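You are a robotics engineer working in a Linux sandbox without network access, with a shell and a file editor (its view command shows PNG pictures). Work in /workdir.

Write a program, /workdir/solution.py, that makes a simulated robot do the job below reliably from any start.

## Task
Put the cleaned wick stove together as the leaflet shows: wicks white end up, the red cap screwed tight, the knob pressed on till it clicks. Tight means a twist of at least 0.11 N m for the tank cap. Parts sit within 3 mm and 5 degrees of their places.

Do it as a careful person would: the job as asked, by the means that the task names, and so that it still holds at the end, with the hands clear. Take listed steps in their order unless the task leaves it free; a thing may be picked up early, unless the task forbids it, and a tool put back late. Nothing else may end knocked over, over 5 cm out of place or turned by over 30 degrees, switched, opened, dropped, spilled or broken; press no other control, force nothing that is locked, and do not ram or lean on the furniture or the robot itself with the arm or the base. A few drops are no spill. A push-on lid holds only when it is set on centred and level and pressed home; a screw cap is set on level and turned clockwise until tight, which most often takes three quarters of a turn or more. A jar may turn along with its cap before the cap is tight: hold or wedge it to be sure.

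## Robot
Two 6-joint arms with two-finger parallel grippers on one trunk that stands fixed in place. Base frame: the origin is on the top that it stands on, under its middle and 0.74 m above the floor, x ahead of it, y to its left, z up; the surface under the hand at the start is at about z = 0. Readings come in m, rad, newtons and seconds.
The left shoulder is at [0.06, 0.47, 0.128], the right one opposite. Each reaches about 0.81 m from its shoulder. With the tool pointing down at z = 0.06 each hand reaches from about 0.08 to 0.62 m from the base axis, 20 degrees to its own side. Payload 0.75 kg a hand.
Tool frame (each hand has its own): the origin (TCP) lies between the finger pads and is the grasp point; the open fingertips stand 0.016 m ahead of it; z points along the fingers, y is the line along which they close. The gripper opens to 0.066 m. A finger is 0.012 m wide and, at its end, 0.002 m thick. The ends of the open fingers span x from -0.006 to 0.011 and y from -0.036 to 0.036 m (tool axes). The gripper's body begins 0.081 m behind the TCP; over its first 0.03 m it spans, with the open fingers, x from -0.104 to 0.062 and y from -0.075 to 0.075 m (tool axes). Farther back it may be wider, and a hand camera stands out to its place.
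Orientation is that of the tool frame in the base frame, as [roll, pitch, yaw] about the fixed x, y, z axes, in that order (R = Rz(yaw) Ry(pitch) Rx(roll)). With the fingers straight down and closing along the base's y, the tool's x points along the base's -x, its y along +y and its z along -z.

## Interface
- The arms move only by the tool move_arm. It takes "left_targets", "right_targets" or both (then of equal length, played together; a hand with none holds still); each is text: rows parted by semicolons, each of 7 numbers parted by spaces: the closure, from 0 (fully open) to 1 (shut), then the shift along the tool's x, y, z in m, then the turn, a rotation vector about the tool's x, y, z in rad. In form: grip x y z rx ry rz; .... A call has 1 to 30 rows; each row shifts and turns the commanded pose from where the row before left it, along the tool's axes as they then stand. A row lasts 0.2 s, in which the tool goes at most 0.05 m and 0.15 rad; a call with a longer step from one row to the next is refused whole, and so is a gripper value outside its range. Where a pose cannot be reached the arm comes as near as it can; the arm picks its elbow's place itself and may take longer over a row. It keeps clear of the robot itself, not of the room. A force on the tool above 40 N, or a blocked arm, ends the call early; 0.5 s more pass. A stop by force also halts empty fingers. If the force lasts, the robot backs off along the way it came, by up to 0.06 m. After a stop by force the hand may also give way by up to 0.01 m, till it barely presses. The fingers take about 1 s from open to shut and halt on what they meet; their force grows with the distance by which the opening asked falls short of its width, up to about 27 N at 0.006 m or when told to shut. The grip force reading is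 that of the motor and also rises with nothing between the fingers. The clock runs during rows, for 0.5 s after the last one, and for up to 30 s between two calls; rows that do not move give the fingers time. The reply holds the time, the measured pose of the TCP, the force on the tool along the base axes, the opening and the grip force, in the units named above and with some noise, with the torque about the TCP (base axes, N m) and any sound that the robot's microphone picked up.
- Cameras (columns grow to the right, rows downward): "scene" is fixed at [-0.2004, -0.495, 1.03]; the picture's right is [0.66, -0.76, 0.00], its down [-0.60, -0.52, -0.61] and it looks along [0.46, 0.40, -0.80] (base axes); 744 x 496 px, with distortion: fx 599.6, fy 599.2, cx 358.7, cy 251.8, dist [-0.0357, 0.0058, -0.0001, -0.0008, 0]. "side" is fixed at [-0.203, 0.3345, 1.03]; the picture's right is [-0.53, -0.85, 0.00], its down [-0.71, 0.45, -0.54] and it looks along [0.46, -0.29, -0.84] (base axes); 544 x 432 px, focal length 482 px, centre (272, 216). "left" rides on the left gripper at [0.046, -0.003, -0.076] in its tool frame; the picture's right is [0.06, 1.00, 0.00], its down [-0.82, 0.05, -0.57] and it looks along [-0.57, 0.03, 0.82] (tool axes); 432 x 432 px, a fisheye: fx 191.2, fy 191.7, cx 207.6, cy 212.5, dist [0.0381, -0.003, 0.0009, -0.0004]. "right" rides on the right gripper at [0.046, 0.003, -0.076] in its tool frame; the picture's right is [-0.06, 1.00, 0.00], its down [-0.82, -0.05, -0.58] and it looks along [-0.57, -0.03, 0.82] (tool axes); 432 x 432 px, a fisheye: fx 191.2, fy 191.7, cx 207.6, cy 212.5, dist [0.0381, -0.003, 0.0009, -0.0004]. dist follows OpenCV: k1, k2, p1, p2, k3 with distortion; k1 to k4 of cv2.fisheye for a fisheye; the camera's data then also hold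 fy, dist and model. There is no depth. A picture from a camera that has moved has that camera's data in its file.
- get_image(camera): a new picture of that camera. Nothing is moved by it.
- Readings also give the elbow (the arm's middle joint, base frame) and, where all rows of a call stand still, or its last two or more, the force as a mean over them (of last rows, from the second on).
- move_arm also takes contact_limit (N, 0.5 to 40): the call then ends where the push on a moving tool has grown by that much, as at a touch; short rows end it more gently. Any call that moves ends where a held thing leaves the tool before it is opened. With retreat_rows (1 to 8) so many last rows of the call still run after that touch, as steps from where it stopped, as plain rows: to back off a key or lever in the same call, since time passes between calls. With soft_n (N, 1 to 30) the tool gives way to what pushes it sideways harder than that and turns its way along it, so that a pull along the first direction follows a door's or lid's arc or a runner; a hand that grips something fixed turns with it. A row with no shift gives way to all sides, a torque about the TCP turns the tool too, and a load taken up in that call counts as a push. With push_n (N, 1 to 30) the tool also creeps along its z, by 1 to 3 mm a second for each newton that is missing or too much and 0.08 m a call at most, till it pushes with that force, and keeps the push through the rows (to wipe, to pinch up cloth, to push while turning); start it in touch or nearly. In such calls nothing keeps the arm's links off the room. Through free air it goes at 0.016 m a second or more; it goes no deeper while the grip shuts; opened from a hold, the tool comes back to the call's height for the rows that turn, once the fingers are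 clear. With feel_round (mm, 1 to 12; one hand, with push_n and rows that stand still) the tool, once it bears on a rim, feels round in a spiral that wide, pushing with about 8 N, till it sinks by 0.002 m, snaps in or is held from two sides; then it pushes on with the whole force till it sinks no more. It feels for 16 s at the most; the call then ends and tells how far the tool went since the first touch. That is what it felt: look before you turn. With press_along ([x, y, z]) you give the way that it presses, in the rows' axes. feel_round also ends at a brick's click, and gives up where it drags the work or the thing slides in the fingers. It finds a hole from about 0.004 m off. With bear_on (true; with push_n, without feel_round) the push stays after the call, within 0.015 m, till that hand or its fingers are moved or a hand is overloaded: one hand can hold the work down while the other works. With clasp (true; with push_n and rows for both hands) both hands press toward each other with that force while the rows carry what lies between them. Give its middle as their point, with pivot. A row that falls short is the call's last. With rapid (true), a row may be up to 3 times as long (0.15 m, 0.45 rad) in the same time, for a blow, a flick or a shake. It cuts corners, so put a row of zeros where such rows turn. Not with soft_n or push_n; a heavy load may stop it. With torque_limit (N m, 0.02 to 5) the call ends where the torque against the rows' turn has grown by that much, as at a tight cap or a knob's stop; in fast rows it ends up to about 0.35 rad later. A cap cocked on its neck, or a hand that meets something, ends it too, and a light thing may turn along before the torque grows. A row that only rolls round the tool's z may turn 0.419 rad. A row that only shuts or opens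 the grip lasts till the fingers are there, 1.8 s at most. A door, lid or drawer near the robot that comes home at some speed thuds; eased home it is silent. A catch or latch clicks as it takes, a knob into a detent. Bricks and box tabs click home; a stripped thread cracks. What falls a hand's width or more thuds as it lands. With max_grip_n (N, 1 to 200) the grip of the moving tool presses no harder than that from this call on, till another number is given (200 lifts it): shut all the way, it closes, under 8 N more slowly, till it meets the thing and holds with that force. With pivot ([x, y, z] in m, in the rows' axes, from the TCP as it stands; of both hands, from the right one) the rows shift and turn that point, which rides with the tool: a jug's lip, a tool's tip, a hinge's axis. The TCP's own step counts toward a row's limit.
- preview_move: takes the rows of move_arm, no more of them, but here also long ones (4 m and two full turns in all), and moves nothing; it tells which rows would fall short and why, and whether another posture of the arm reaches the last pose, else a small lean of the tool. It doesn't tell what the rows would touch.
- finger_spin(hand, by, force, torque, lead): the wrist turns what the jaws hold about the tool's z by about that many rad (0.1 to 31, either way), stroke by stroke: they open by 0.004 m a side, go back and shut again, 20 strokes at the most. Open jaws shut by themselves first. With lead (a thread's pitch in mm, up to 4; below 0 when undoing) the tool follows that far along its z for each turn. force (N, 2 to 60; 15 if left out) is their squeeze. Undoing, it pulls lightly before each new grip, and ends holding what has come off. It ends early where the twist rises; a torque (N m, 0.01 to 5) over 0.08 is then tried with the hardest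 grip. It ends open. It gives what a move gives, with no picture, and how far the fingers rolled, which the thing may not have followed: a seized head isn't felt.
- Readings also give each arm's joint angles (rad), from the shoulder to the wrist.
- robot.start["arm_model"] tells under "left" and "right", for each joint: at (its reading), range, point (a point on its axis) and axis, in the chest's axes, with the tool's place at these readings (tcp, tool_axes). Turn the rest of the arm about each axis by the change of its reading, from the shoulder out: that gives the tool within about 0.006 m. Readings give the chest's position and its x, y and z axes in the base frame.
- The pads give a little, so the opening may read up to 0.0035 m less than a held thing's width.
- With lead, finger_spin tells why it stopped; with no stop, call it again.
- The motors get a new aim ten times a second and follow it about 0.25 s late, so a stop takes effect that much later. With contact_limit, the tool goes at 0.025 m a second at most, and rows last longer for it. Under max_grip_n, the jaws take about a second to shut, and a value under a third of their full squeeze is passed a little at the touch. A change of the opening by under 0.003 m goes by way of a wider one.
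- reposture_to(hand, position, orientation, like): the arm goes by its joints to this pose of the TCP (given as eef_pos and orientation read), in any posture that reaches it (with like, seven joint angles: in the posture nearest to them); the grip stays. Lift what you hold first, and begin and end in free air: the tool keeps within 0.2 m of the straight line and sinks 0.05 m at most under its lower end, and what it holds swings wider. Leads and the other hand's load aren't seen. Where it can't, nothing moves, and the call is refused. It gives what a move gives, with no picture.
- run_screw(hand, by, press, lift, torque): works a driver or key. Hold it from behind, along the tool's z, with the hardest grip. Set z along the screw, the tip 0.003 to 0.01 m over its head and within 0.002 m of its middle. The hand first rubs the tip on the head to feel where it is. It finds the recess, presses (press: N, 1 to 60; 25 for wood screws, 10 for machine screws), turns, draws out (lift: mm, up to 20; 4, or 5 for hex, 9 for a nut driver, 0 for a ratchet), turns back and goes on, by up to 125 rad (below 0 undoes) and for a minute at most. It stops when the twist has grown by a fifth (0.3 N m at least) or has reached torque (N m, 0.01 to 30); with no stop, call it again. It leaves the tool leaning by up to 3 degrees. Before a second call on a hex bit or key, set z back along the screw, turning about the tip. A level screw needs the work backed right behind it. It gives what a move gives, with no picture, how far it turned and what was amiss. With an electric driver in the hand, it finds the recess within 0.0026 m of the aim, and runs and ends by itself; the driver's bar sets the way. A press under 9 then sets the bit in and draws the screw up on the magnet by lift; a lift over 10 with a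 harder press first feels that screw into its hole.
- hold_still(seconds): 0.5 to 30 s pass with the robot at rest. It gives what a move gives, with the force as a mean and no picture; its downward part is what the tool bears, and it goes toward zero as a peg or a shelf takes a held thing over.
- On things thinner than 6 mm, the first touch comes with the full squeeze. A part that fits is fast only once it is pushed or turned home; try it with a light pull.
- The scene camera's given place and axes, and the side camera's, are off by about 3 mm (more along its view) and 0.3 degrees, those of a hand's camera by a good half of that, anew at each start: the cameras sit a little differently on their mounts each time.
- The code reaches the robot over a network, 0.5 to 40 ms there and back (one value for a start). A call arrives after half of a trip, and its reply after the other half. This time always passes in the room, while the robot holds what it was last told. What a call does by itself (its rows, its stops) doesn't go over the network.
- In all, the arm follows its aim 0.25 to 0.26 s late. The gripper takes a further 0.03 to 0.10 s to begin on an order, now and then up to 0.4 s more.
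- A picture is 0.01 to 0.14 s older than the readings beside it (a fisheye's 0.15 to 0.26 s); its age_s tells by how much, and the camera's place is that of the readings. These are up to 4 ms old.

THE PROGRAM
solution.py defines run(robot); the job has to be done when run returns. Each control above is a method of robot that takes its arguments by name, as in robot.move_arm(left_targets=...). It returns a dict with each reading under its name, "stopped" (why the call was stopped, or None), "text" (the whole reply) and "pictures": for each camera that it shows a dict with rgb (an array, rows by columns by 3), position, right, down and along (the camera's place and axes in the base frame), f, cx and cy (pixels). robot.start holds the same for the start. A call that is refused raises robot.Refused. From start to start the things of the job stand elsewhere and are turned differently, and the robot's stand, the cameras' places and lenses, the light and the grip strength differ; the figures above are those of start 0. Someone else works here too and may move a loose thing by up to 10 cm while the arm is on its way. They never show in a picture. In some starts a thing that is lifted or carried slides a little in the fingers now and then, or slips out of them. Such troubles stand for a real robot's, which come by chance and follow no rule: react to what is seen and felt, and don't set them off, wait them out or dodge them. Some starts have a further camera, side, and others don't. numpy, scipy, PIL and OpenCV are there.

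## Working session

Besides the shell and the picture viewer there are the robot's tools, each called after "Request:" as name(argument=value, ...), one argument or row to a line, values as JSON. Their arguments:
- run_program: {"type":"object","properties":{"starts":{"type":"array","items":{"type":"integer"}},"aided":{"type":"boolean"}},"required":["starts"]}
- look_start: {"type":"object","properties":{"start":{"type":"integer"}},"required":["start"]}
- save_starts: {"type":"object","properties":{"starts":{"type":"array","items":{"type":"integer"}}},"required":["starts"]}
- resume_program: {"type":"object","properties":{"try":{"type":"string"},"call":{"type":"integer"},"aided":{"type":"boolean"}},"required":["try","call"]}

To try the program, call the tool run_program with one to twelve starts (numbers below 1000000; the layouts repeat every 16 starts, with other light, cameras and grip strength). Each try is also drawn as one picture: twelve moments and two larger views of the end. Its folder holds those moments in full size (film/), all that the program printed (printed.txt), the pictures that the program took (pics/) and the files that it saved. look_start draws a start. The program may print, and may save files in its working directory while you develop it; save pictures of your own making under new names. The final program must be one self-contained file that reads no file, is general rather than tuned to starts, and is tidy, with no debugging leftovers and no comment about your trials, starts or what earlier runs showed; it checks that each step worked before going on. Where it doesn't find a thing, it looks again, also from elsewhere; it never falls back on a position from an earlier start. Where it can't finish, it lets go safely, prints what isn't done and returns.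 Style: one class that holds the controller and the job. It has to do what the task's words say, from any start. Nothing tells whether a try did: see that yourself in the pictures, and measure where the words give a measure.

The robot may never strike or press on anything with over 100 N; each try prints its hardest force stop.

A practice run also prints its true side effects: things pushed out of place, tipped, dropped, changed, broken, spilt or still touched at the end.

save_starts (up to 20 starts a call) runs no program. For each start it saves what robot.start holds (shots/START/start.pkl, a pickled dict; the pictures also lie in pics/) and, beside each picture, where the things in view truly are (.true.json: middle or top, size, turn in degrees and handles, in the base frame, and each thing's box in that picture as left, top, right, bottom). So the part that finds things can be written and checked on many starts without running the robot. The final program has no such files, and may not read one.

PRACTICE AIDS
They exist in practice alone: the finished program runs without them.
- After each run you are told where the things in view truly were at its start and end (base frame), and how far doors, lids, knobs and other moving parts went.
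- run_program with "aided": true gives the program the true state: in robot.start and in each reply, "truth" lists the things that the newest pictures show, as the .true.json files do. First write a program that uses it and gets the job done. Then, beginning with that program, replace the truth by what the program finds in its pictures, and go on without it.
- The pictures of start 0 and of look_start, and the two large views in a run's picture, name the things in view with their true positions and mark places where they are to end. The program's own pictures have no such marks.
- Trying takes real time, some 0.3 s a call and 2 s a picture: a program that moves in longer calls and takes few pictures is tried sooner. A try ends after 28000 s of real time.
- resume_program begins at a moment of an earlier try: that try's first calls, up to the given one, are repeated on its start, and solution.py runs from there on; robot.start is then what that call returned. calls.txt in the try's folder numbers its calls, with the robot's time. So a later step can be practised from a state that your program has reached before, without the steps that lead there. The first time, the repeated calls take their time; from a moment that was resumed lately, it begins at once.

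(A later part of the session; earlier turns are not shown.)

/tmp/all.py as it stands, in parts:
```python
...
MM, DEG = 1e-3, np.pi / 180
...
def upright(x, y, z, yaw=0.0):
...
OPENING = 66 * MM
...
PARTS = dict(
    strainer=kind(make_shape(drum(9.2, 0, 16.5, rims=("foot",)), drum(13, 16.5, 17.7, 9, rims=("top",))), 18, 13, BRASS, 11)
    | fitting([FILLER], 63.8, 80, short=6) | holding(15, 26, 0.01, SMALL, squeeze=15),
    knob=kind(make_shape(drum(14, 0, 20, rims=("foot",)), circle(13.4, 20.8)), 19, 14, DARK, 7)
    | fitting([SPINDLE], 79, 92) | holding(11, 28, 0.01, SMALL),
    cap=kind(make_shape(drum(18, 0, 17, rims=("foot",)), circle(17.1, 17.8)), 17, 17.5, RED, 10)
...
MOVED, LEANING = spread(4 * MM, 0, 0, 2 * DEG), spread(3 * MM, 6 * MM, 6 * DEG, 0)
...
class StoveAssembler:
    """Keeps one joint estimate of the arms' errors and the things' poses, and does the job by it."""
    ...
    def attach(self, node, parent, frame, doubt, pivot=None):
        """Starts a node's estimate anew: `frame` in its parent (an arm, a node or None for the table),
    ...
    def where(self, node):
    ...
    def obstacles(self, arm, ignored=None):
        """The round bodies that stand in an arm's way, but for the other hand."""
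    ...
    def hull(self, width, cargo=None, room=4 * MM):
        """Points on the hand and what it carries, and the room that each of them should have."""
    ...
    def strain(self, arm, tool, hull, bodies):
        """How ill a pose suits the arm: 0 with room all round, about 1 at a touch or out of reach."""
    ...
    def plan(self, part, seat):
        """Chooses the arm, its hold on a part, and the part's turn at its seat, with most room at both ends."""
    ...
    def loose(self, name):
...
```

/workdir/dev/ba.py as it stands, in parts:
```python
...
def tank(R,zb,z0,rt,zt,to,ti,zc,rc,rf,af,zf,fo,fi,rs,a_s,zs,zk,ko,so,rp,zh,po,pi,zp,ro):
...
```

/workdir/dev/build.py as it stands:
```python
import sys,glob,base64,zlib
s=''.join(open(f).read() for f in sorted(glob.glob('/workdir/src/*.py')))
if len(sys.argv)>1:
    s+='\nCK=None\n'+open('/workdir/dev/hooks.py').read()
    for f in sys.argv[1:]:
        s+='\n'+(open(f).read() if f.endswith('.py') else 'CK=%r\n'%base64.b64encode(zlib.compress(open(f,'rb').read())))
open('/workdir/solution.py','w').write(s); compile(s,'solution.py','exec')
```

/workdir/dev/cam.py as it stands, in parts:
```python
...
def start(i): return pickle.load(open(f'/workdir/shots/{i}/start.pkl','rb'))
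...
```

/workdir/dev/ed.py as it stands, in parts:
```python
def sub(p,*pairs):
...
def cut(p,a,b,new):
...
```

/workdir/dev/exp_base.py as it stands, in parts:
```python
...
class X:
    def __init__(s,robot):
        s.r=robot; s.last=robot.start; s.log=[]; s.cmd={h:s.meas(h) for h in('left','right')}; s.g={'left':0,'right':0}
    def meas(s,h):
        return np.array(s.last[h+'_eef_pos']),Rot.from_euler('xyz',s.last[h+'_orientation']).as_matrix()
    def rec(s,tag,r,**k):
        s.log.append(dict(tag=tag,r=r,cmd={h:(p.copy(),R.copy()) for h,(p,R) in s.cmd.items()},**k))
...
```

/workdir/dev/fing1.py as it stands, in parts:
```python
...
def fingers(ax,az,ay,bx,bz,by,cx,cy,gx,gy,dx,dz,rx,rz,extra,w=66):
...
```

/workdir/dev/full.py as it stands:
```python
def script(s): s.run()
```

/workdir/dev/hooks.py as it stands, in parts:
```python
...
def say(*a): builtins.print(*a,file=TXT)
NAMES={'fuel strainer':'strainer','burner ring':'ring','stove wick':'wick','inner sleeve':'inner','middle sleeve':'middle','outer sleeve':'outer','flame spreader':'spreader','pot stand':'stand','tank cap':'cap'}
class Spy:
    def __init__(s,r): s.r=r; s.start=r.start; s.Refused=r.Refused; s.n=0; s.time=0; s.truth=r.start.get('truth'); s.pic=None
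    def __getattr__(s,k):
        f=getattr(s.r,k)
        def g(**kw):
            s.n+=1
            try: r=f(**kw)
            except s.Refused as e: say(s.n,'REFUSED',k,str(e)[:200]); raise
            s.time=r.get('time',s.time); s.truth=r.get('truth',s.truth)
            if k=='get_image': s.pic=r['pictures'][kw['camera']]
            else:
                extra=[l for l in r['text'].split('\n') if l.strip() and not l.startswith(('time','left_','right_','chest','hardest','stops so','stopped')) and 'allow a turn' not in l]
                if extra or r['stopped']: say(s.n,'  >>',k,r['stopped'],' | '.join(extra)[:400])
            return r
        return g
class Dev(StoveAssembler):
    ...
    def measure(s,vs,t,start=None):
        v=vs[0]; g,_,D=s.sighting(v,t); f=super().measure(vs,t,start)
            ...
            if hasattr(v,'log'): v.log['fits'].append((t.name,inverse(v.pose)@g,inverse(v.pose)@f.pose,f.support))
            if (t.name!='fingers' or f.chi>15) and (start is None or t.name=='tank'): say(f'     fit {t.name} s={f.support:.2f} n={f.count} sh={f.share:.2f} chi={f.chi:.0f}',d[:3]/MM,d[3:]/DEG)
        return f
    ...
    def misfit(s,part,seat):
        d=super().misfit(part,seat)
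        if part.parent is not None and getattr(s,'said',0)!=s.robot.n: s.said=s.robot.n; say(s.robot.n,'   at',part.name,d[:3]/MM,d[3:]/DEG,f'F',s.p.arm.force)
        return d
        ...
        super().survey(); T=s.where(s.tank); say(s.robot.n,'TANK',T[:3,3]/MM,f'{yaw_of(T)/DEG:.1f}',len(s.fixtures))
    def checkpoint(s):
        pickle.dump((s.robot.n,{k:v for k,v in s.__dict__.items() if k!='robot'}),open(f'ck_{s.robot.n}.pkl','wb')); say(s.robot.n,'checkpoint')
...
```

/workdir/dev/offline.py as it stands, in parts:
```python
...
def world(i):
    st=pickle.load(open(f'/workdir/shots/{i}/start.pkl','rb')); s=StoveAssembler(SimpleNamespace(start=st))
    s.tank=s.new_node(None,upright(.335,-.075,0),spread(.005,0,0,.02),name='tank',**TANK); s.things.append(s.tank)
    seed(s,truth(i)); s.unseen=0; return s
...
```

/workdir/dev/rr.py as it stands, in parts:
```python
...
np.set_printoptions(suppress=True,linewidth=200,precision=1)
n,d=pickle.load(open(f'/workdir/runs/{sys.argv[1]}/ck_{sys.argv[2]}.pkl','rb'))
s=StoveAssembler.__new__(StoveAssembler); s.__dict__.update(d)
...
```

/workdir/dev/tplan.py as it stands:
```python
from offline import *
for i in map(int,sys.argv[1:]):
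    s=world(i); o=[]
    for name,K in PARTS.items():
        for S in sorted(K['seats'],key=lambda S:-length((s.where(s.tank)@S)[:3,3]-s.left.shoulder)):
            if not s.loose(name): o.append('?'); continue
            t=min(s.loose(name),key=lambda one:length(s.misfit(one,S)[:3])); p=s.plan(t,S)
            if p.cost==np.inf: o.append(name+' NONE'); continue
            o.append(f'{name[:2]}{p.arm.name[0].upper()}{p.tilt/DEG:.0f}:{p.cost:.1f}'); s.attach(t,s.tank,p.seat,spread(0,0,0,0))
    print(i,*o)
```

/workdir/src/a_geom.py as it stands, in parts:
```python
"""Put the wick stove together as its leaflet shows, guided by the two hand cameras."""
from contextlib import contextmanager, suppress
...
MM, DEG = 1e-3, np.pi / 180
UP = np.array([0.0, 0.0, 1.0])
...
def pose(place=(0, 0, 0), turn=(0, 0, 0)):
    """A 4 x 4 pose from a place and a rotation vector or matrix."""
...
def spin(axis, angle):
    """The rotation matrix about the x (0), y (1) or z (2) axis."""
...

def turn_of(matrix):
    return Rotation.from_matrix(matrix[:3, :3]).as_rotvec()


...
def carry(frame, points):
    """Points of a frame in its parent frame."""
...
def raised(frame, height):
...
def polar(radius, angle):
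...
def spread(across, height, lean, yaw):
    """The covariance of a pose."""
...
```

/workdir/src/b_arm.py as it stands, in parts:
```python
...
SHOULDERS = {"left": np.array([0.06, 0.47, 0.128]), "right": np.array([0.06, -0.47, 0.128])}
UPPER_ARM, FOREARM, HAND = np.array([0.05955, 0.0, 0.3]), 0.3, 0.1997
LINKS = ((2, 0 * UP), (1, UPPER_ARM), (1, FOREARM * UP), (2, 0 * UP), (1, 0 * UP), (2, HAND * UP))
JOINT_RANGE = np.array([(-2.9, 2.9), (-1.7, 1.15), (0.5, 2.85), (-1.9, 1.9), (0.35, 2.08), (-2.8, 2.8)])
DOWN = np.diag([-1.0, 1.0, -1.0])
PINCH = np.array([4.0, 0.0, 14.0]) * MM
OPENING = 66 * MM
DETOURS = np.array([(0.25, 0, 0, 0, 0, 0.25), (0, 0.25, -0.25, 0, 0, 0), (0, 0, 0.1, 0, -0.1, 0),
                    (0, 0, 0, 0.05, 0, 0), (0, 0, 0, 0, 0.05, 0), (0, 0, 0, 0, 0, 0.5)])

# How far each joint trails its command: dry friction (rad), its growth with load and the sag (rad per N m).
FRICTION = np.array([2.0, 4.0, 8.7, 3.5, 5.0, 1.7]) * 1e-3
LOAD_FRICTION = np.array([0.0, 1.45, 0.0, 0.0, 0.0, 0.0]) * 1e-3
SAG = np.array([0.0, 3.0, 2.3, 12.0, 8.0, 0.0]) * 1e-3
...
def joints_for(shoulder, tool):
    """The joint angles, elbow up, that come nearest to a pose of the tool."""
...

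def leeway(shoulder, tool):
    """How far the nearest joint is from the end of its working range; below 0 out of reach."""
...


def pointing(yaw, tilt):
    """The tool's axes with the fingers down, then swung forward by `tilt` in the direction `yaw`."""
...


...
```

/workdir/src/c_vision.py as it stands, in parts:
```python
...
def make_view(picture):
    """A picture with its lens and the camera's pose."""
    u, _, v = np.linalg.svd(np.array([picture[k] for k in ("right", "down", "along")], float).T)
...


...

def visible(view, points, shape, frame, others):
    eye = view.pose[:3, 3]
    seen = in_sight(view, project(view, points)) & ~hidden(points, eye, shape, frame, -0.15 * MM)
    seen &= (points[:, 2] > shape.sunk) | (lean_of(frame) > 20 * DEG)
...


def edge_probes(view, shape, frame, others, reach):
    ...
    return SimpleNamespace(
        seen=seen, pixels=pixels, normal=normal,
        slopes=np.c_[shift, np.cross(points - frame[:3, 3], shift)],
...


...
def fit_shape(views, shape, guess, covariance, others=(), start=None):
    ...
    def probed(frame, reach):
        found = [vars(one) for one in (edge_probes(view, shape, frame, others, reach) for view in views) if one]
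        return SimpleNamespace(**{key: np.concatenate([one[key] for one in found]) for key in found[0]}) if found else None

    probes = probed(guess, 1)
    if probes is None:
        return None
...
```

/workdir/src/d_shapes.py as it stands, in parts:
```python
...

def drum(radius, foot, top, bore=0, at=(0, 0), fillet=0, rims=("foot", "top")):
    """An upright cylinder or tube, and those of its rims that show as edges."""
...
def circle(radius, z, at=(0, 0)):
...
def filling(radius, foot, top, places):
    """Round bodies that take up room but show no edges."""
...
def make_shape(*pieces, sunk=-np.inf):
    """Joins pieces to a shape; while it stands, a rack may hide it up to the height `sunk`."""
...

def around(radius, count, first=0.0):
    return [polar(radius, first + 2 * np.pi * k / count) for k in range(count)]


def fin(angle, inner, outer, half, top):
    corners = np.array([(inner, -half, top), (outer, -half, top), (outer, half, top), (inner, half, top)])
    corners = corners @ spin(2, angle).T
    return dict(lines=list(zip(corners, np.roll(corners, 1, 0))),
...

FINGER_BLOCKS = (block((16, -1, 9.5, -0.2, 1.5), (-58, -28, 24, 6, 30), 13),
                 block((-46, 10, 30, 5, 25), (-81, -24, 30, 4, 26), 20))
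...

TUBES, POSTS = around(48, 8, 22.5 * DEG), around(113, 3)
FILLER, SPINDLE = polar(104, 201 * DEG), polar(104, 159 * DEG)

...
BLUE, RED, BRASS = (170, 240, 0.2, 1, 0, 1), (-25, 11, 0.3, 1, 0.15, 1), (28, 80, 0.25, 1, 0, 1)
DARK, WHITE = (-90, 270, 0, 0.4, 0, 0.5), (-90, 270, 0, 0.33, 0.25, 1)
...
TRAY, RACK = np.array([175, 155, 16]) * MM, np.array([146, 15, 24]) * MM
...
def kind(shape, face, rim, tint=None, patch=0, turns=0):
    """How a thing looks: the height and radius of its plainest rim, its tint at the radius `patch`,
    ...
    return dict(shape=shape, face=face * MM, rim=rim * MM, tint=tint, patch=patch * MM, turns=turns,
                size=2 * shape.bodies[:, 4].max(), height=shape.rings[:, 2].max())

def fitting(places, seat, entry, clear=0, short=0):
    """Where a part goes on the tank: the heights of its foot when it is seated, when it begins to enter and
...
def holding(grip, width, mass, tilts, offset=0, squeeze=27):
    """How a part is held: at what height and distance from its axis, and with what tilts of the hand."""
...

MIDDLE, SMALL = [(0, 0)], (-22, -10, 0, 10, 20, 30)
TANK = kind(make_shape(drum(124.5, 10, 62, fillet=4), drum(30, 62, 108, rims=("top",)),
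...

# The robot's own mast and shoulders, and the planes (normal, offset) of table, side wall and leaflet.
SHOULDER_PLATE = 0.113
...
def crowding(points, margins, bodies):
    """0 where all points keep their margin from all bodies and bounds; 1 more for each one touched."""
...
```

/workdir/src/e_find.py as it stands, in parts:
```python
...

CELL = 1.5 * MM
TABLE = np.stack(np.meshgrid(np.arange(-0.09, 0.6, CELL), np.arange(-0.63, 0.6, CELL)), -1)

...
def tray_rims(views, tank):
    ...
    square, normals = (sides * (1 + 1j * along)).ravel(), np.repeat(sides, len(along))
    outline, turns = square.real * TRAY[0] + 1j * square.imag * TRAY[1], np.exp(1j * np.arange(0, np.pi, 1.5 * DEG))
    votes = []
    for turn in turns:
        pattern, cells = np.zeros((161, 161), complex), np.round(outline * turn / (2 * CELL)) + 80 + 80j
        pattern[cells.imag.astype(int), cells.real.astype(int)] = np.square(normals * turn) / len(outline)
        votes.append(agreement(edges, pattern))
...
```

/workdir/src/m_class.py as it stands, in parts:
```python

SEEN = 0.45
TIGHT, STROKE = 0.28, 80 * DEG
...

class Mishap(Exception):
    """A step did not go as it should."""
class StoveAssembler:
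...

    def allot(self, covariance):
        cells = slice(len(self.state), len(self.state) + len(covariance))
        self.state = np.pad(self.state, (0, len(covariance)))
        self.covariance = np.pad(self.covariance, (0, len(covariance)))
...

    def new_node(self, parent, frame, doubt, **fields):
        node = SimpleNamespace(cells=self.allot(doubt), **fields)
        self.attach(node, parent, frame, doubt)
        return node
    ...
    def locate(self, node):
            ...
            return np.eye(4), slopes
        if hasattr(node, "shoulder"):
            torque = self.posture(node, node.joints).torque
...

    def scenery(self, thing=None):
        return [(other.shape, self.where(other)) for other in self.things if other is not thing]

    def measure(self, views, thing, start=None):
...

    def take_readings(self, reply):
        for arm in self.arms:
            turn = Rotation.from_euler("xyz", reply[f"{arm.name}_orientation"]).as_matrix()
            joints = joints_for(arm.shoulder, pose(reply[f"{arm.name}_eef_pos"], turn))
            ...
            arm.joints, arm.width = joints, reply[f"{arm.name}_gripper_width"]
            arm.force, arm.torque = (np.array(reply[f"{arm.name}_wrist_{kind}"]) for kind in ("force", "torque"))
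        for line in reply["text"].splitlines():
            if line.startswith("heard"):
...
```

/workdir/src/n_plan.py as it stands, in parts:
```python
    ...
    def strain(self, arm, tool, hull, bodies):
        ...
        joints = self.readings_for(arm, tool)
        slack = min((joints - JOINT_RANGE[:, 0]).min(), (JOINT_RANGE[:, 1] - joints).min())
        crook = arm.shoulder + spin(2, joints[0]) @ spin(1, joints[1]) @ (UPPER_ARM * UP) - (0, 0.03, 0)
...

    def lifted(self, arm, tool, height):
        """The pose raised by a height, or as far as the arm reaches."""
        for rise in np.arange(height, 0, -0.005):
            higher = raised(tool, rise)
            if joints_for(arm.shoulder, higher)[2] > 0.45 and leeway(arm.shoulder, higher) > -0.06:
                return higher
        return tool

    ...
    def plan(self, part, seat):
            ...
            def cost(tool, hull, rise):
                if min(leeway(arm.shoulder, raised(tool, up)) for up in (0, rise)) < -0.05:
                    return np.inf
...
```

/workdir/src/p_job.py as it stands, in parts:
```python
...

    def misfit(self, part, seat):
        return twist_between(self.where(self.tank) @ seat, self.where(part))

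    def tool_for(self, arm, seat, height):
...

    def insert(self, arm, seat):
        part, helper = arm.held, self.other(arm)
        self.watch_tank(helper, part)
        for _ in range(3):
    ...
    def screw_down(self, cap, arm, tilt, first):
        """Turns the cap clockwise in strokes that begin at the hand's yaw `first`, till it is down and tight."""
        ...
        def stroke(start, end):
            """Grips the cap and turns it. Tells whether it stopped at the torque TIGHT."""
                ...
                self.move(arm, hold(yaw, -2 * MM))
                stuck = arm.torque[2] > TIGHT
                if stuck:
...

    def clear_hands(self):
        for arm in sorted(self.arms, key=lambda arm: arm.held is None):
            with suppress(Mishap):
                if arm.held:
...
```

View /workdir/v/a.png

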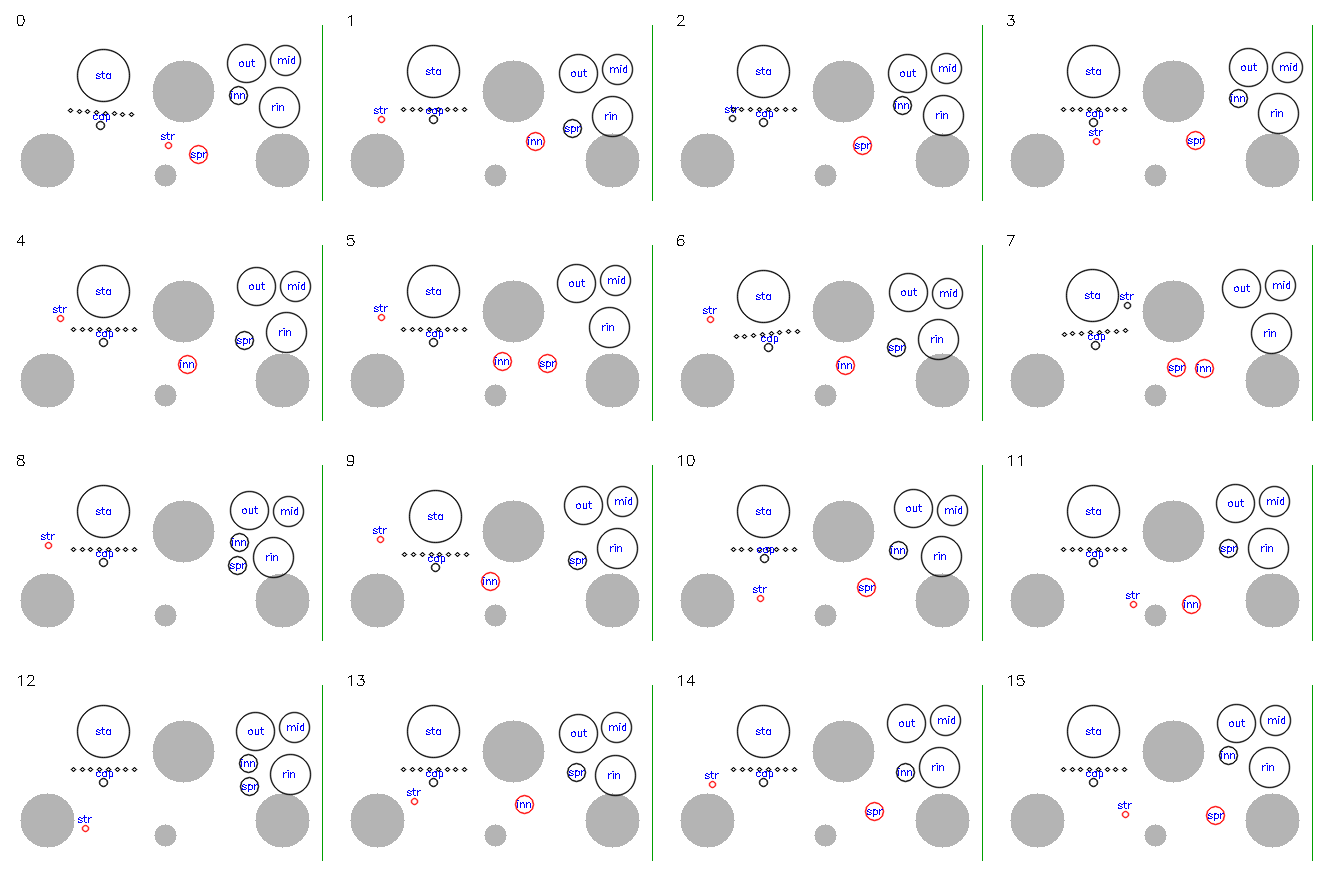

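```bash
cd /workdir/dev && ls ../runs/018_start47/ck* | tr '\n' ' ' | sed 's#../runs/018_start47/##g'; cat > tmap.py <<'E'
from vz import *
# tmap.py run ck name x0 x1 y0 y1 step: planner cost over the table
n,d=pickle.load(open(f'/workdir/runs/{sys.argv[1]}/ck_{sys.argv[2]}.pkl','rb'))
s=StoveAssembler.__new__(StoveAssembler); s.__dict__.update(d); s.tried=[]
part=s.loose(sys.argv[3])[0]; part.tilts=PARTS[part.name]['tilts']; x0,x1,y0,y1,st=map(int,sys.argv[4:9])
B=s.obstacles(s.left,part); B=B[(B[:,4]<.5)&(B[:,2]<.05)]
ys=range(y1,y0-1,-st); print(part.name,'\n    ',' '.join(f'{y:4d}' for y in ys))
for x in range(x1,x0-1,-st):
    o=[]
    for y in ys:
        if (np.hypot(B[:,0]-x*MM,B[:,1]-y*MM)-B[:,4]).min()<part.size/2+.004: o.append('   .'); continue
        s.attach(part,None,upright(x*MM,y*MM,0),MOVED)
        try:
            p=s.plan(part,part.seats[0]); T=s.where(part)@p.hold
            c=s.strain(p.arm,T,s.hull(min(part.width+.016,OPENING),room=.009),s.obstacles(p.arm,part))
            o.append(f'{p.arm.name[0].upper()}{min(c,9.9):.1f}'.replace('0.0','   ').rjust(4))
        except Mishap: o.append('XXXX')
    print(f'{x:4d}',' '.join(o))
E
export OMP_NUM_THREADS=1; (python3 tmap.py 018_start42 51 strainer -20 480 -120 560 40 > /tmp/m1) & 
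(python3 tmap.py 018_start47 658 inner 0 240 -400 120 40 > /tmp/m2; python3 tmap.py 018_start47 697 spreader 0 240 -400 120 40 > /tmp/m3) ; wait; cat /tmp/m1 /tmp/m2 /tmp/m3
```

```text
ck_127.pkl ck_282.pkl ck_320.pkl ck_361.pkl ck_408.pkl ck_457.pkl ck_501.pkl ck_51.pkl ck_540.pkl ck_579.pkl ck_617.pkl ck_658.pkl ck_697.pkl ck_735.pkl ck_775.pkl ck_813.pkl ck_88.pkl strainer 
      560  520  480  440  400  360  320  280  240  200  160  120   80   40    0  -40  -80 -120
 480 L    L    L    L       . L       .    .    .    .    . L       . L    L    R2.7 R2.0 R0.1
 440 L    L    L    L       .    .    .    .    .    .    . L       . L       .    .    .    .
 400 L    L    L    L       .    .    .    .    .    .    . L       .    .    .    .    .    .
 360 L    L    L    L       .    .    .    .    .    .    . L       .    .    .    .    .    .
 320 L    L    L    L       .    .    .    .    .    .    . L       .    .    .    .    .    .
 280 L    L    L    L       .    .    .    .    .    .    .    .    .    .    .    .    .    .
 240 L    L    L    L       .    .    .    .    .    .    .    .    . R0.1    .    .    .    .
 200 L    L    L    L       . L0.3 L0.1 L0.5    . L1.6    . L0.6    . R    R       .    . R   
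 160 L       .    .    .    .    .    .    .    .    .    .    . R    R    R    R    R    R   
 120    .    .    .    .    .    . L    L    L    L    L    L    R    R    R    R    R       .
  80    .    .    .    .    .    . L    L    L    L    L    L    R    R    R0.2 R    R       .
  40    .    .    .    .    .    . L    L    L    L    L    L    R       .    .    . R    R   
   0    .    .    .    .    .    . L    L    L    L    L    L    L       .    .    . R    R   
inner 
      120   80   40    0  -40  -80 -120 -160 -200 -240 -280 -320 -360 -400
 240    .    .    .    .    .    .    .    .    .    .    . R    R    R   
 200    .    . R       .    .    .    .    .    .    .    .    .    .    .
 160    .    . R    R    R    R    R    R       .    .    .    .    .    .
 120 R    R    R    R    R    R    R    R       .    .    . R       .    .
  80 R    R    R       . R    R    R    R       .    .    .    .    .    .
  40 R    R       .    .    . R    R    R       .    .    .    .    .    .
   0 R       .    .    .    .    . R    R    R       . R    R       .    .
spreader 
      120   80   40    0  -40  -80 -120 -160 -200 -240 -280 -320 -360 -400
 240    .    .    .    .    .    .    .    .    .    .    . R    R    R   
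 200    .    .    .    .    .    .    .    .    .    .    .    .    .    .
 160    .    . R    R    R    R    R    R       .    .    .    .    .    .
 120 R    R    R    R    R    R    R    R    R    R    R    R       .    .
  80 R    R       .    .    . R    R    R    R    R    R       .    .    .
  40 R       .    .    .    .    . R    R    R    R    R       .    .    .
   0 R0.1    .    .    .    .    . R    R    R    R    R    R       .    .
```

```bash
cd /workdir && awk 'length>120{print FILENAME":"FNR": "$0}' src/*.py; python3 -m pyflakes --version; python3 -m pycodestyle --version; python3 -m ruff --version; grep -h "torque grew" runs/018_*/say.txt | head -3; python3 - <<'E'
import pickle
st=pickle.load(open('/workdir/shots/0/start.pkl','rb'))
print([k for k in st]); print(st['arm_model']['left'] if 'arm_model' in st else None)
for i in range(16):
    st=pickle.load(open(f'/workdir/shots/{i}/start.pkl','rb')); m=st['arm_model']
    print(i,[ (m[h]['joints'][1]['point'] if 'joints' in m[h] else None) for h in ('left','right')],st['chest position'],end=' | ')
E
```

```text
src/c_vision.py:166:         return SimpleNamespace(**{key: np.concatenate([one[key] for one in found]) for key in found[0]}) if found else None
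src/c_vision.py:190:     return SimpleNamespace(pose=frame, information=information, support=weight.mean(), count=len(weight), share=probes.seen.mean())
src/d_shapes.py:111:     strainer=kind(make_shape(drum(9.2, 0, 16.5, rims=("foot",)), drum(13, 16.5, 17.7, 9, rims=("top",))), 18, 13, BRASS, 11)
src/d_shapes.py:125:     spreader=kind(make_shape(drum(33, 0, 8.5, rims=()), drum(39.5, 8.5, 10.3, rims=("top",)), drum(8.1, 10.3, 26.5)), 10, 40, BRASS, 25)
src/m_class.py:199:                 rows.append(" ".join(f"{v:.6f}" for v in (arm.closure, *(twist.reshape(2, 3) @ arm.command[:3, :3]).ravel() / count)))
src/o_survey.py:30:             mounted = [(thing.shape, guess @ thing.pivot @ thing.frame) for thing in self.things if thing.parent is tank]
269   >> move_arm stopped in row 12 (right hand): the torque grew by the amount asked; the commanded pose is now the measured one 
291   >> move_arm stopped in row 10 (right hand): the torque grew by the amount asked; the commanded pose is now the measured one 
262   >> move_arm stopped in row 10 (right hand): the torque grew by the amount asked; the commanded pose is now the measured one 
['stopped', 'text', 'time', 'left_eef_pos', 'left_orientation', 'left_wrist_force', 'left_wrist_torque', 'left_gripper_width', 'left_gripper_force', 'left_joint angles', 'left_elbow', 'right_eef_pos', 'right_orientation', 'right_wrist_force', 'right_wrist_torque', 'right_gripper_width', 'right_gripper_force', 'right_joint angles', 'right_elbow', 'chest position', 'chest axes', 'pictures', 'arm_model']
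{'at': [0.34261, -0.10594, 0.0, 1.44374, -0.0007, 1.81793, 0.34051], 'range': [[-3.05433, 3.05433], [-1.81514, 1.22173], [0.0, 0.0], [0.03491, 3.10669], [-3.05433, 3.05433], [-1.8326, 2.19911], [-3.05433, 3.05433]], 'point': [[0.06, 0.47, -0.048], [0.06, 0.47, 0.0], [0.06, 0.47, 0.0], [0.0859, 0.4608, 0.3047], [0.2692, 0.3954, 0.3508], [0.3608, 0.3627, 0.3739], [0.3594, 0.3632, 0.2692]], 'axis': [[0.0, 0.0, -1.0], [0.336, 0.9419, 0.0], [0.0, 0.0, 0.0], [0.336, 0.9419, 0.0], [-0.9164, 0.3269, -0.2308], [0.3359, 0.9419, 0.0006], [0.0132, -0.0054, 0.9999]], 'slides': [False, False, False, False, False, False, False], 'tcp': [0.3583, 0.3637, 0.1742], 'tool_axes': [[-0.9999, 0.0011, 0.0124], [0.0012, 1.0, 0.0053], [-0.0124, 0.0054, -0.9999]]}
0 [None, None] [-0.0001, -0.0, 0.1281] | 1 [None, None] [0.0, -0.0, 0.128] | 2 [None, None] [-0.0001, 0.0001, 0.128] | 3 [None, None] [-0.0001, 0.0001, 0.1279] | 4 [None, None] [-0.0001, 0.0, 0.1281] | 5 [None, None] [0.0001, 0.0, 0.1281] | 6 [None, None] [-0.0001, -0.0002, 0.1279] | 7 [None, None] [-0.0001, 0.0001, 0.1281] | 8 [None, None] [0.0001, 0.0, 0.1278] | 9 [None, None] [0.0001, -0.0, 0.1281] | 10 [None, None] [-0.0, -0.0, 0.128] | 11 [None, None] [-0.0001, -0.0002, 0.1278] | 12 [None, None] [0.0, -0.0, 0.1279] | 13 [None, None] [0.0, 0.0001, 0.1279] | 14 [None, None] [0.0001, 0.0, 0.1282] | 15 [None, None] [-0.0001, 0.0, 0.1281] | 
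python3.13: No module named pyflakes
python3.13: No module named pycodestyle
python3.13: No module named ruff
```

```bash
cd /workdir/dev && cp -r ../src /tmp/src_before_tidy && python3 - <<'E'
import pickle
print({str([pickle.load(open(f'/workdir/shots/{i}/start.pkl','rb'))['arm_model'][h]['point'][1] for h in ('left','right')]) for i in range(16)})
from ed import *
A='src/a_geom.py'
sub(A,'"""Put the wick stove together as its leaflet shows, guided by the two hand cameras."""','''"""Puts the wick stove together as its leaflet shows, guided by the two hand cameras.

The outlines of the tank and the parts are fitted to the pictures. One Kalman filter takes in these fits and
keeps both the poses of the things and the errors of the arms' readings. One hand carries a part while the
other watches its seat from the side, and no step counts as done until the part is seen to sit there.
"""''',
'''def turn_of(matrix):
''','''def turn_of(matrix):
    """The rotation vector of a pose or rotation matrix."""
''')

B='src/b_arm.py'
cut(B,'UPPER_ARM, FOREARM','# How far each joint','''UPPER_ARM, FOREARM, HAND = np.array([0.05955, 0.0, 0.3]), 0.3, 0.1997
ARM_RADIUS = 0.03
# Each joint's axis, the link that follows it, and its working range.
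LINKS = ((2, 0 * UP), (1, UPPER_ARM), (1, FOREARM * UP), (2, 0 * UP), (1, 0 * UP), (2, HAND * UP))
JOINT_RANGE = np.array([(-2.9, 2.9), (-1.7, 1.15), (0.5, 2.85), (-1.9, 1.9), (0.35, 2.08), (-2.8, 2.8)])
# The joint motions from which detours are drawn.
DETOURS = np.array([(0.25, 0, 0, 0, 0, 0.25), (0, 0.25, -0.25, 0, 0, 0), (0, 0, 0.1, 0, -0.1, 0),
                    (0, 0, 0, 0.05, 0, 0), (0, 0, 0, 0, 0.05, 0), (0, 0, 0, 0, 0, 0.5)])
# The tool's axes with the fingers down, the point where the fingertips pinch, and their widest opening.
DOWN, PINCH, OPENING = np.diag([-1.0, 1.0, -1.0]), np.array([4.0, 0.0, 14.0]) * MM, 66 * MM

''')
cut(B,'def leeway(','def pointing','''def leeway(joints):
    """How far the nearest joint is from the end of its working range; below 0 out of reach."""
    return min((joints - JOINT_RANGE[:, 0]).min(), (JOINT_RANGE[:, 1] - joints).min())


def limb_points(shoulder, joints):
    """Points on both flanks of the forearm, and on the upper arm's crook where it faces the side wall."""
    upper = spin(2, joints[0]) @ spin(1, joints[1])
    forearm = pose(shoulder + upper @ UPPER_ARM, upper @ spin(1, joints[2]))
    flanks = [(0, side * ARM_RADIUS, share * FOREARM) for side in (-1, 1) for share in (0.4, 0.55, 0.7, 0.85, 1)]
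    return np.vstack([carry(forearm, flanks), shoulder + upper @ (UPPER_ARM * UP) - (0, ARM_RADIUS, 0)])


''')
open('../'+B,'a').write('\n')

C='src/c_vision.py'
sub(C,'''        found = [vars(one) for one in (edge_probes(view, shape, frame, others, reach) for view in views) if one]
        return SimpleNamespace(**{key: np.concatenate([one[key] for one in found]) for key in found[0]}) if found else None
''','''        found = [vars(one) for one in (edge_probes(view, shape, frame, others, reach) for view in views) if one]
        if not found:
            return None
        return SimpleNamespace(**{key: np.concatenate([one[key] for one in found]) for key in found[0]})
''',', count=len(weight), share=probes.seen.mean()','','seen=seen, pixels=pixels, normal=normal,','pixels=pixels,',
'''def visible(view, points, shape, frame, others):
''','''def visible(view, points, shape, frame, others):
    """Which points of a shape are hidden neither by itself, nor by the others, nor by a hand."""
''','"""A picture with its lens and the camera\'s pose."""','"""A picture with its lens, the camera\'s pose, its grain, and the mask of what is clear to see."""')

D='src/d_shapes.py'
sub(D,'''def fin(angle, inner, outer, half, top):
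''','''def fin(angle, inner, outer, half, top):
    """A radial rib of the pot stand."""
''','''def around(radius, count, first=0.0):
''','''def around(radius, count, first=0.0):
    """Places spread evenly round a circle."""
''')
cut(D,'MIDDLE, SMALL =',"# The robot's own",'''TANK = kind(make_shape(drum(124.5, 10, 62, fillet=4), drum(30, 62, 108, rims=TOP),
                       drum(13.5, 62, 79.5, bore=10.5, at=FILLER),
                       drum(8, 62, 80, at=SPINDLE), drum(3, 80, 92, at=SPINDLE, rims=()),
                       *[drum(8.3, 62, 119.7, bore=6.4, at=at) for at in TUBES],
                       *[drum(7.6, 62, 200, at=at, rims=TOP) for at in POSTS],
                       *[drum(3.8, 200, 214, at=at, rims=()) for at in POSTS]),
            face=58, rim=124, tint=BLUE, patch=90, turns=1)

# The parts, in the order of the leaflet.
PARTS = {
    "strainer": {
        **kind(make_shape(drum(9.2, 0, 16.5, rims=FOOT), drum(13, 16.5, 17.7, bore=9, rims=TOP)),
               face=18, rim=13, tint=BRASS, patch=11),
        **fitting([FILLER], seat=63.8, entry=80, short=6),
        **holding(grip=15, width=26, mass=0.01, tilts=(-22, -10, 0, 10, 20, 30), squeeze=15)},
    "knob": {
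        **kind(make_shape(drum(14, 0, 20, rims=FOOT), circle(13.4, 20.8)), face=19, rim=14, tint=DARK, patch=7),
        **fitting([SPINDLE], seat=79, entry=92),
        **holding(grip=11, width=28, mass=0.01, tilts=(-22, -10, 0, 10, 20, 30))},
    "cap": {
        **kind(make_shape(drum(18, 0, 17, rims=FOOT), circle(17.1, 17.8)), face=17, rim=17.5, tint=RED, patch=10),
        **fitting([FILLER], seat=78, entry=83),
        **holding(grip=9, width=36, mass=0.01, tilts=(-22, -10, 0, 10, 20, 30))},
    "ring": {
        **kind(make_shape(drum(82, 0, 8.5, bore=79.1), filling(82, 0, 3.5, [AXIS]), drum(33.5, 3.7, 9, rims=FOOT),
                          drum(13.5, 9, 40, fillet=1, rims=TOP), *[circle(9.2, 3.7, at) for at in TUBES]),
               face=8, rim=81, turns=8),
        **fitting([AXIS], seat=108.3, entry=119.7),
        **holding(grip=24, width=28, mass=0.15, tilts=(0, 10, 20))},
    "wick": {
        **kind(make_shape(drum(5.6, 0, 67.5, fillet=1, rims=FOOT), circle(5.5, 67.5), sunk=26),
               face=68, rim=5.5, tint=WHITE, patch=2.5),
        **fitting(TUBES, seat=80, entry=119.7, short=4),
        **holding(grip=58, width=11, mass=0.005, tilts=(0, 10, 20, 25, 30, 35, 40, 45), squeeze=15)},
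    "inner": {
        **kind(make_shape(drum(37.1, 0, 70, bore=34.2, rims=TOP)), face=70, rim=36),
        **fitting([AXIS], seat=112.3, entry=117, clear=148),
        **holding(grip=56, width=3.3, mass=0.07, tilts=(0, 10), offset=35.8)},
    "spreader": {
        **kind(make_shape(drum(33, 0, 8.5, rims=()), drum(39.5, 8.5, 10.3, rims=TOP), drum(8.1, 10.3, 26.5)),
               face=10, rim=40, tint=BRASS, patch=25),
        **fitting([AXIS], seat=174.3, entry=182),
        **holding(grip=19, width=17, mass=0.05, tilts=(0, 10, 20))},
    "middle": {
        **kind(make_shape(drum(60.8, 0, 85, bore=57.9, rims=TOP), circle(60.8, 82.3)), face=85, rim=60),
        **fitting([AXIS], seat=112.3, entry=119.7, clear=200),
        **holding(grip=67, width=3.3, mass=0.12, tilts=(0, 10), offset=59.8)},
    "outer": {
        **kind(make_shape(drum(77.2, 0, 99.6, bore=74.2), circle(74.2, 0)), face=100, rim=76),
        **fitting([AXIS], seat=112.3, entry=117, clear=200),
        **holding(grip=82, width=3, mass=0.18, tilts=(0, 10), offset=76)},
    "stand": {
        **kind(make_shape(drum(106, 0, 4.8, bore=84.3), circle(84.3, 0),
                          *[drum(11, 0, 4.8, bore=5, at=at) for at in POSTS],
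                          *[fin((30 + 60 * k) * DEG, 51, 102.4, 2.6, 32) for k in range(6)]),
               face=4, rim=106, tint=DARK, patch=95, turns=3),
        **fitting([AXIS], seat=200, entry=216),
        **holding(grip=24, width=52, mass=0.2, tilts=(20, 25, 30, 35, 40, 45), offset=76.7)},
}

''')
sub(D,'height=shape.rings[:, 2].max())','height=max(*shape.rings[:, 2], *shape.bodies[:, 3]))',
'FILLER, SPINDLE = polar(104, 201 * DEG), polar(104, 159 * DEG)','AXIS, FILLER, SPINDLE = (0, 0), polar(104, 201 * DEG), polar(104, 159 * DEG)',
'TUBES, POSTS = around','# Places on the tank.\nTUBES, POSTS = around',
'def drum(radius, foot, top, bore=0, at=(0, 0), fillet=0, rims=("foot", "top")):','FOOT, TOP = ("foot",), ("top",)\n\n\ndef drum(radius, foot, top, bore=0, at=(0, 0), fillet=0, rims=FOOT + TOP):',
'FINGER_BLOCKS = (','# Points that fill the fingers and the rest of the hand, in the tool\'s frame.\nFINGER_BLOCKS = (')
sub('src/e_find.py','''    outline, turns = square.real * TRAY[0] + 1j * square.imag * TRAY[1], np.exp(1j * np.arange(0, np.pi, 1.5 * DEG))
    votes = []
''','''    rim = square.real * TRAY[0] + 1j * square.imag * TRAY[1]
    turns, votes = np.exp(1j * np.arange(0, np.pi, 1.5 * DEG)), []
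''','outline * turn','rim * turn','len(outline)','len(rim)','CELL = 1.5 * MM\n','# A grid over the table, on which the views are compared.\nCELL = 1.5 * MM\n')

P='src/n_plan.py'
cut(P,'        slack = min((joints','    def lifted','''        limbs = limb_points(arm.shoulder, joints)
        points, margins = np.vstack([carry(tool, hull[0]), limbs]), np.r_[hull[1], np.full(len(limbs), ARM_RADIUS)]
        return crowding(points, margins, bodies) + np.clip(0.3 - leeway(joints) / 0.15, 0, 3) ** 2

''')
sub(P,'''            higher = raised(tool, rise)
            if joints_for(arm.shoulder, higher)[2] > 0.45 and leeway(arm.shoulder, higher) > -0.06:
                return higher
''','''            if leeway(joints_for(arm.shoulder, raised(tool, rise))) > -0.05:
                return raised(tool, rise)
''','min(leeway(arm.shoulder, raised(tool, up)) for','min(leeway(joints_for(arm.shoulder, raised(tool, up))) for')

M='src/m_class.py'
cut(M,'SEEN = 0.45','class Mishap','''# ---------------------------------------------------------------- the controller and the job

# The share of a thing's outline that lies on edges where it counts as seen.
SEEN = 0.45
# The strains at which a way is narrow and barred.
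NARROW, BARRED = 0.15, 1.2
# The torque (N m) at which the cap is tight, with room for the wrist's friction, and the turn of one stroke.
TIGHT, STROKE = 0.28, 80 * DEG
# How far a thing may be from where it is expected: on the table, in its seat, and in the fingers.
MOVED, LEANING = spread(4 * MM, 0, 0, 2 * DEG), spread(3 * MM, 6 * MM, 6 * DEG, 0)
PLAY, ASKEW = spread(0.8 * MM, 0.6 * MM, 0.4 * DEG, 1 * DEG), spread(2 * MM, 4 * MM, 3 * DEG, 2 * DEG)
SLIDE = np.diag(np.square([3 * MM, 1 * MM, 4 * MM, 4 * DEG, 10 * DEG, 4 * DEG]))


def holds(arm, part):
    """Whether the jaws stand as wide as they do on this part."""
    return max(0.8 * part.width - 1.5 * MM, 1 * MM) < arm.width < part.width + 4 * MM


''')
sub(M,'if hasattr(node, "shoulder"):','if node is self.left or node is self.right:',
'''                rows.append(" ".join(f"{v:.6f}" for v in (arm.closure, *(twist.reshape(2, 3) @ arm.command[:3, :3]).ravel() / count)))
''','''                step = (twist.reshape(2, 3) @ arm.command[:3, :3]).ravel() / count
                rows.append(" ".join(f"{value:.6f}" for value in (arm.closure, *step)))
''','''    def allot(self, covariance):
''','''    def allot(self, covariance):
        """Adds cells to the state, and gives their slice."""
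''','''    def new_node(self, parent, frame, doubt, **fields):
''','''    def new_node(self, parent, frame, doubt, **fields):
        """Something with a pose in the estimate: a thing, a camera or a pair of fingers."""
''','''    def scenery(self, thing=None):
''','''    def scenery(self, thing=None):
        """The shapes and poses of all that may hide a thing."""
''','''    def take_readings(self, reply):
''','''    def take_readings(self, reply):
        """Notes a reply's readings and what was heard. Gives the reply."""
''','''            arm.force, arm.torque = (np.array(reply[f"{arm.name}_wrist_{kind}"]) for kind in ("force", "torque"))
''','''            arm.twist = reply[f"{arm.name}_wrist_torque"][2]
''')
sub('src/p_job.py','arm.torque[2] > TIGHT','arm.twist > TIGHT','''    def misfit(self, part, seat):
''','''    def misfit(self, part, seat):
        """The twist by which a part is off a seat."""
''','''    def insert(self, arm, seat):
''','''    def insert(self, arm, seat):
        """Carries the held part to its seat and lowers it in, while the other hand watches."""
''','''    def clear_hands(self):
''','''    def clear_hands(self):
        """Sets down what is still held, and draws both hands back."""
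''')
sub('src/o_survey.py','''            mounted = [(thing.shape, guess @ thing.pivot @ thing.frame) for thing in self.things if thing.parent is tank]
''','''            mounted = [(part.shape, guess @ part.pivot @ part.frame) for part in self.things if part.parent is tank]
''')
H='dev/hooks.py'
sub(H,'''say(f'     fit {t.name} s={f.support:.2f} n={f.count} sh={f.share:.2f} chi''','''say(f'     fit {t.name} s={f.support:.2f} n={NP[0]} sh=1 chi''',
",f'F',s.p.arm.force)",",f'F',np.array(s.robot.last[s.p.arm.name+'_wrist_force']))",
"            else:\n                extra","            else:\n                s.last=r\n                if s.cap and k=='move_arm' and kw.get(s.cap+'_targets','0')[0]=='1': s.tw.append('%.2f'%r[s.cap+'_wrist_torque'][2]+'!'*bool(r['stopped'])+'/'*('torque_limit' in kw))\n                extra",
"s.pic=None","s.pic=None; s.last=r.start; s.cap=None; s.tw=[]",
"    def checkpoint(s):","""    def screw_down(s,cap,arm,*a):
        s.robot.cap=arm.name
        try: return super().screw_down(cap,arm,*a)
        finally: say(s.robot.n,'TWIST',*s.robot.tw); s.robot.cap=None
    def watch_tank(s,arm,part):
        r=super().watch_tank(arm,part)
        if not r: say(s.robot.n,'NOTE tank lost')
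        return r
    def stand_by(s,*a,**k):
        r=super().stand_by(*a,**k)
        if not r: say(s.robot.n,'parked instead')
        return r
    def checkpoint(s):""",
"class Spy:","""NP=[0]; _ep=edge_probes
def edge_probes(*a):
    r=_ep(*a); NP[0]=len(r.pixels) if r else 0; return r
class Spy:""")
E
cd ..; python3 dev/build.py; awk 'length>120{print FNR": "$0}' solution.py; wc solution.py; python3 - <<'E'
import glob,numpy as np
a={};b={}
exec(''.join(open(f).read() for f in sorted(glob.glob('/tmp/src_before_tidy/*.py'))),a); exec(open('/workdir/solution.py').read(),b)
for n,K in list(a['PARTS'].items())+[('tank',a['TANK'])]:
    L=b['PARTS'].get(n,b['TANK'])
    for k in K:
        x,y=K[k],L[k]
        if k=='shape': assert all(np.allclose(v,vars(y)[f]) for f,v in vars(x).items()),n
        elif x is not None and not np.allclose(x,y): print(n,k,x,y)
E
grep -n -B3 -A1 "^# -----" solution.py | cat -A | cut -c1-50 | grep -v "^--" | head -50
```

```text
{'[[0.06, 0.47, 0.0], [0.06, -0.47, 0.0]]'}
 1579  9863 80278 solution.py
tank height 0.2 0.214
16-UP = np.array([0.0, 0.0, 1.0])$
17-$
18-$
19:# ---------------------------------------------
20-$
105-$
106-$
107-$
108:# --------------------------------------------
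109-$
200-    return poses$
201-$
202-$
203:# --------------------------------------------
204-$
403-    cv2.polylines(view.clear, [hull], True, 0,
404-$
405-$
406:# --------------------------------------------
407-$
609-    return np.square(np.clip(1 - (gaps / margi
610-$
611-$
612:# --------------------------------------------
613-$
728-    return max((confirm(views, thing, guess, d
729-$
730-$
731:# --------------------------------------------
732-$
```

```bash
cd /workdir && python3 - <<'E'
p='/workdir/src/a_geom.py'; s=open(p).read().rstrip('\n')+'\n'; open(p,'w').write(s)
p='/workdir/src/b_arm.py'; s='\n\n'+open(p).read().lstrip('\n'); open(p,'w').write(s)
E
sed -i 's/s.things.append(s.tank)/s.things=[s.tank]/' dev/offline.py; cd dev; export OMP_NUM_THREADS=1; (python3 tplan.py 0 3 5 7 > /tmp/p1) & python3 tplan.py 9 11 12 13 > /tmp/p2; wait; cat /tmp/p1 /tmp/p2; python3 tmap.py 018_start42 51 strainer 0 120 -40 160 40; cd ..; python3 dev/build.py dev/full.py
```

```text
0 stR0:0.3 knL0:0.3 caL20:0.4 riR0:0.2 wiL35:0.5 wiL35:0.5 wiL30:0.5 wiL25:0.4 wiL25:0.4 wiL20:0.3 wiL20:0.3 wiL20:0.3 inR0:0.2 spR0:0.2 miR0:0.3 ouR0:0.3 stL25:0.5
3 stL20:0.3 knL0:0.3 caL20:0.4 riR0:0.2 wiL35:0.5 wiL35:0.5 wiL30:0.5 wiL25:0.4 wiL25:0.4 wiL20:0.3 wiL20:0.3 wiL20:0.3 inR0:0.2 spR0:0.2 miR0:0.3 ouR0:0.2 stL25:0.5
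5 stL20:0.3 knL0:0.3 caL20:0.4 riR0:0.2 wiL35:0.5 wiL35:0.5 wiL30:0.5 wiL25:0.4 wiL25:0.4 wiL20:0.3 wiL20:0.3 wiL20:0.3 inR0:0.3 spR0:0.2 miR0:0.3 ouR0:0.3 stL25:0.5
7 stL20:0.4 knL0:0.3 caL20:0.4 riR0:0.2 wiL35:0.5 wiL35:0.5 wiL30:0.5 wiL25:0.4 wiL25:0.4 wiL20:0.3 wiL20:0.3 wiL20:0.3 inR0:0.2 spR0:0.3 miR0:0.3 ouR0:0.3 stL25:0.5
9 stL20:0.3 knL0:0.3 caL20:0.4 riR0:0.2 wiL35:0.5 wiL35:0.5 wiL30:0.5 wiL25:0.4 wiL25:0.4 wiL20:0.3 wiL20:0.3 wiL20:0.3 inR0:0.3 spR0:0.2 miR0:0.3 ouR0:0.3 stL25:0.5
11 stL20:0.4 knL0:0.3 caL20:0.4 riR0:0.2 wiL35:0.5 wiL35:0.5 wiL30:0.5 wiL25:0.4 wiL25:0.4 wiL20:0.3 wiL20:0.3 wiL20:0.3 inR0:0.2 spR0:0.2 miR0:0.3 ouR0:0.3 stL25:0.5
12 stL-22:0.4 knL0:0.3 caL20:0.4 riR0:0.2 wiL35:0.5 wiL35:0.5 wiL30:0.5 wiL25:0.4 wiL25:0.4 wiL20:0.3 wiL20:0.3 wiL20:0.3 inR0:0.2 spR0:0.2 miR0:0.3 ouR0:0.2 stL25:0.5
13 stL-22:0.4 knL0:0.3 caL20:0.4 riR0:0.2 wiL35:0.5 wiL35:0.5 wiL30:0.5 wiL25:0.4 wiL25:0.4 wiL20:0.3 wiL20:0.3 wiL20:0.3 inR0:0.3 spR0:0.2 miR0:0.3 ouR0:0.2 stL25:0.5
strainer 
      160  120   80   40    0  -40
 120 L    L    R    R    R    R   
  80 L    L    R    R    R0.2 R   
  40 L    L    R       .    .    .
   0 L    L    L       .    .    .
```

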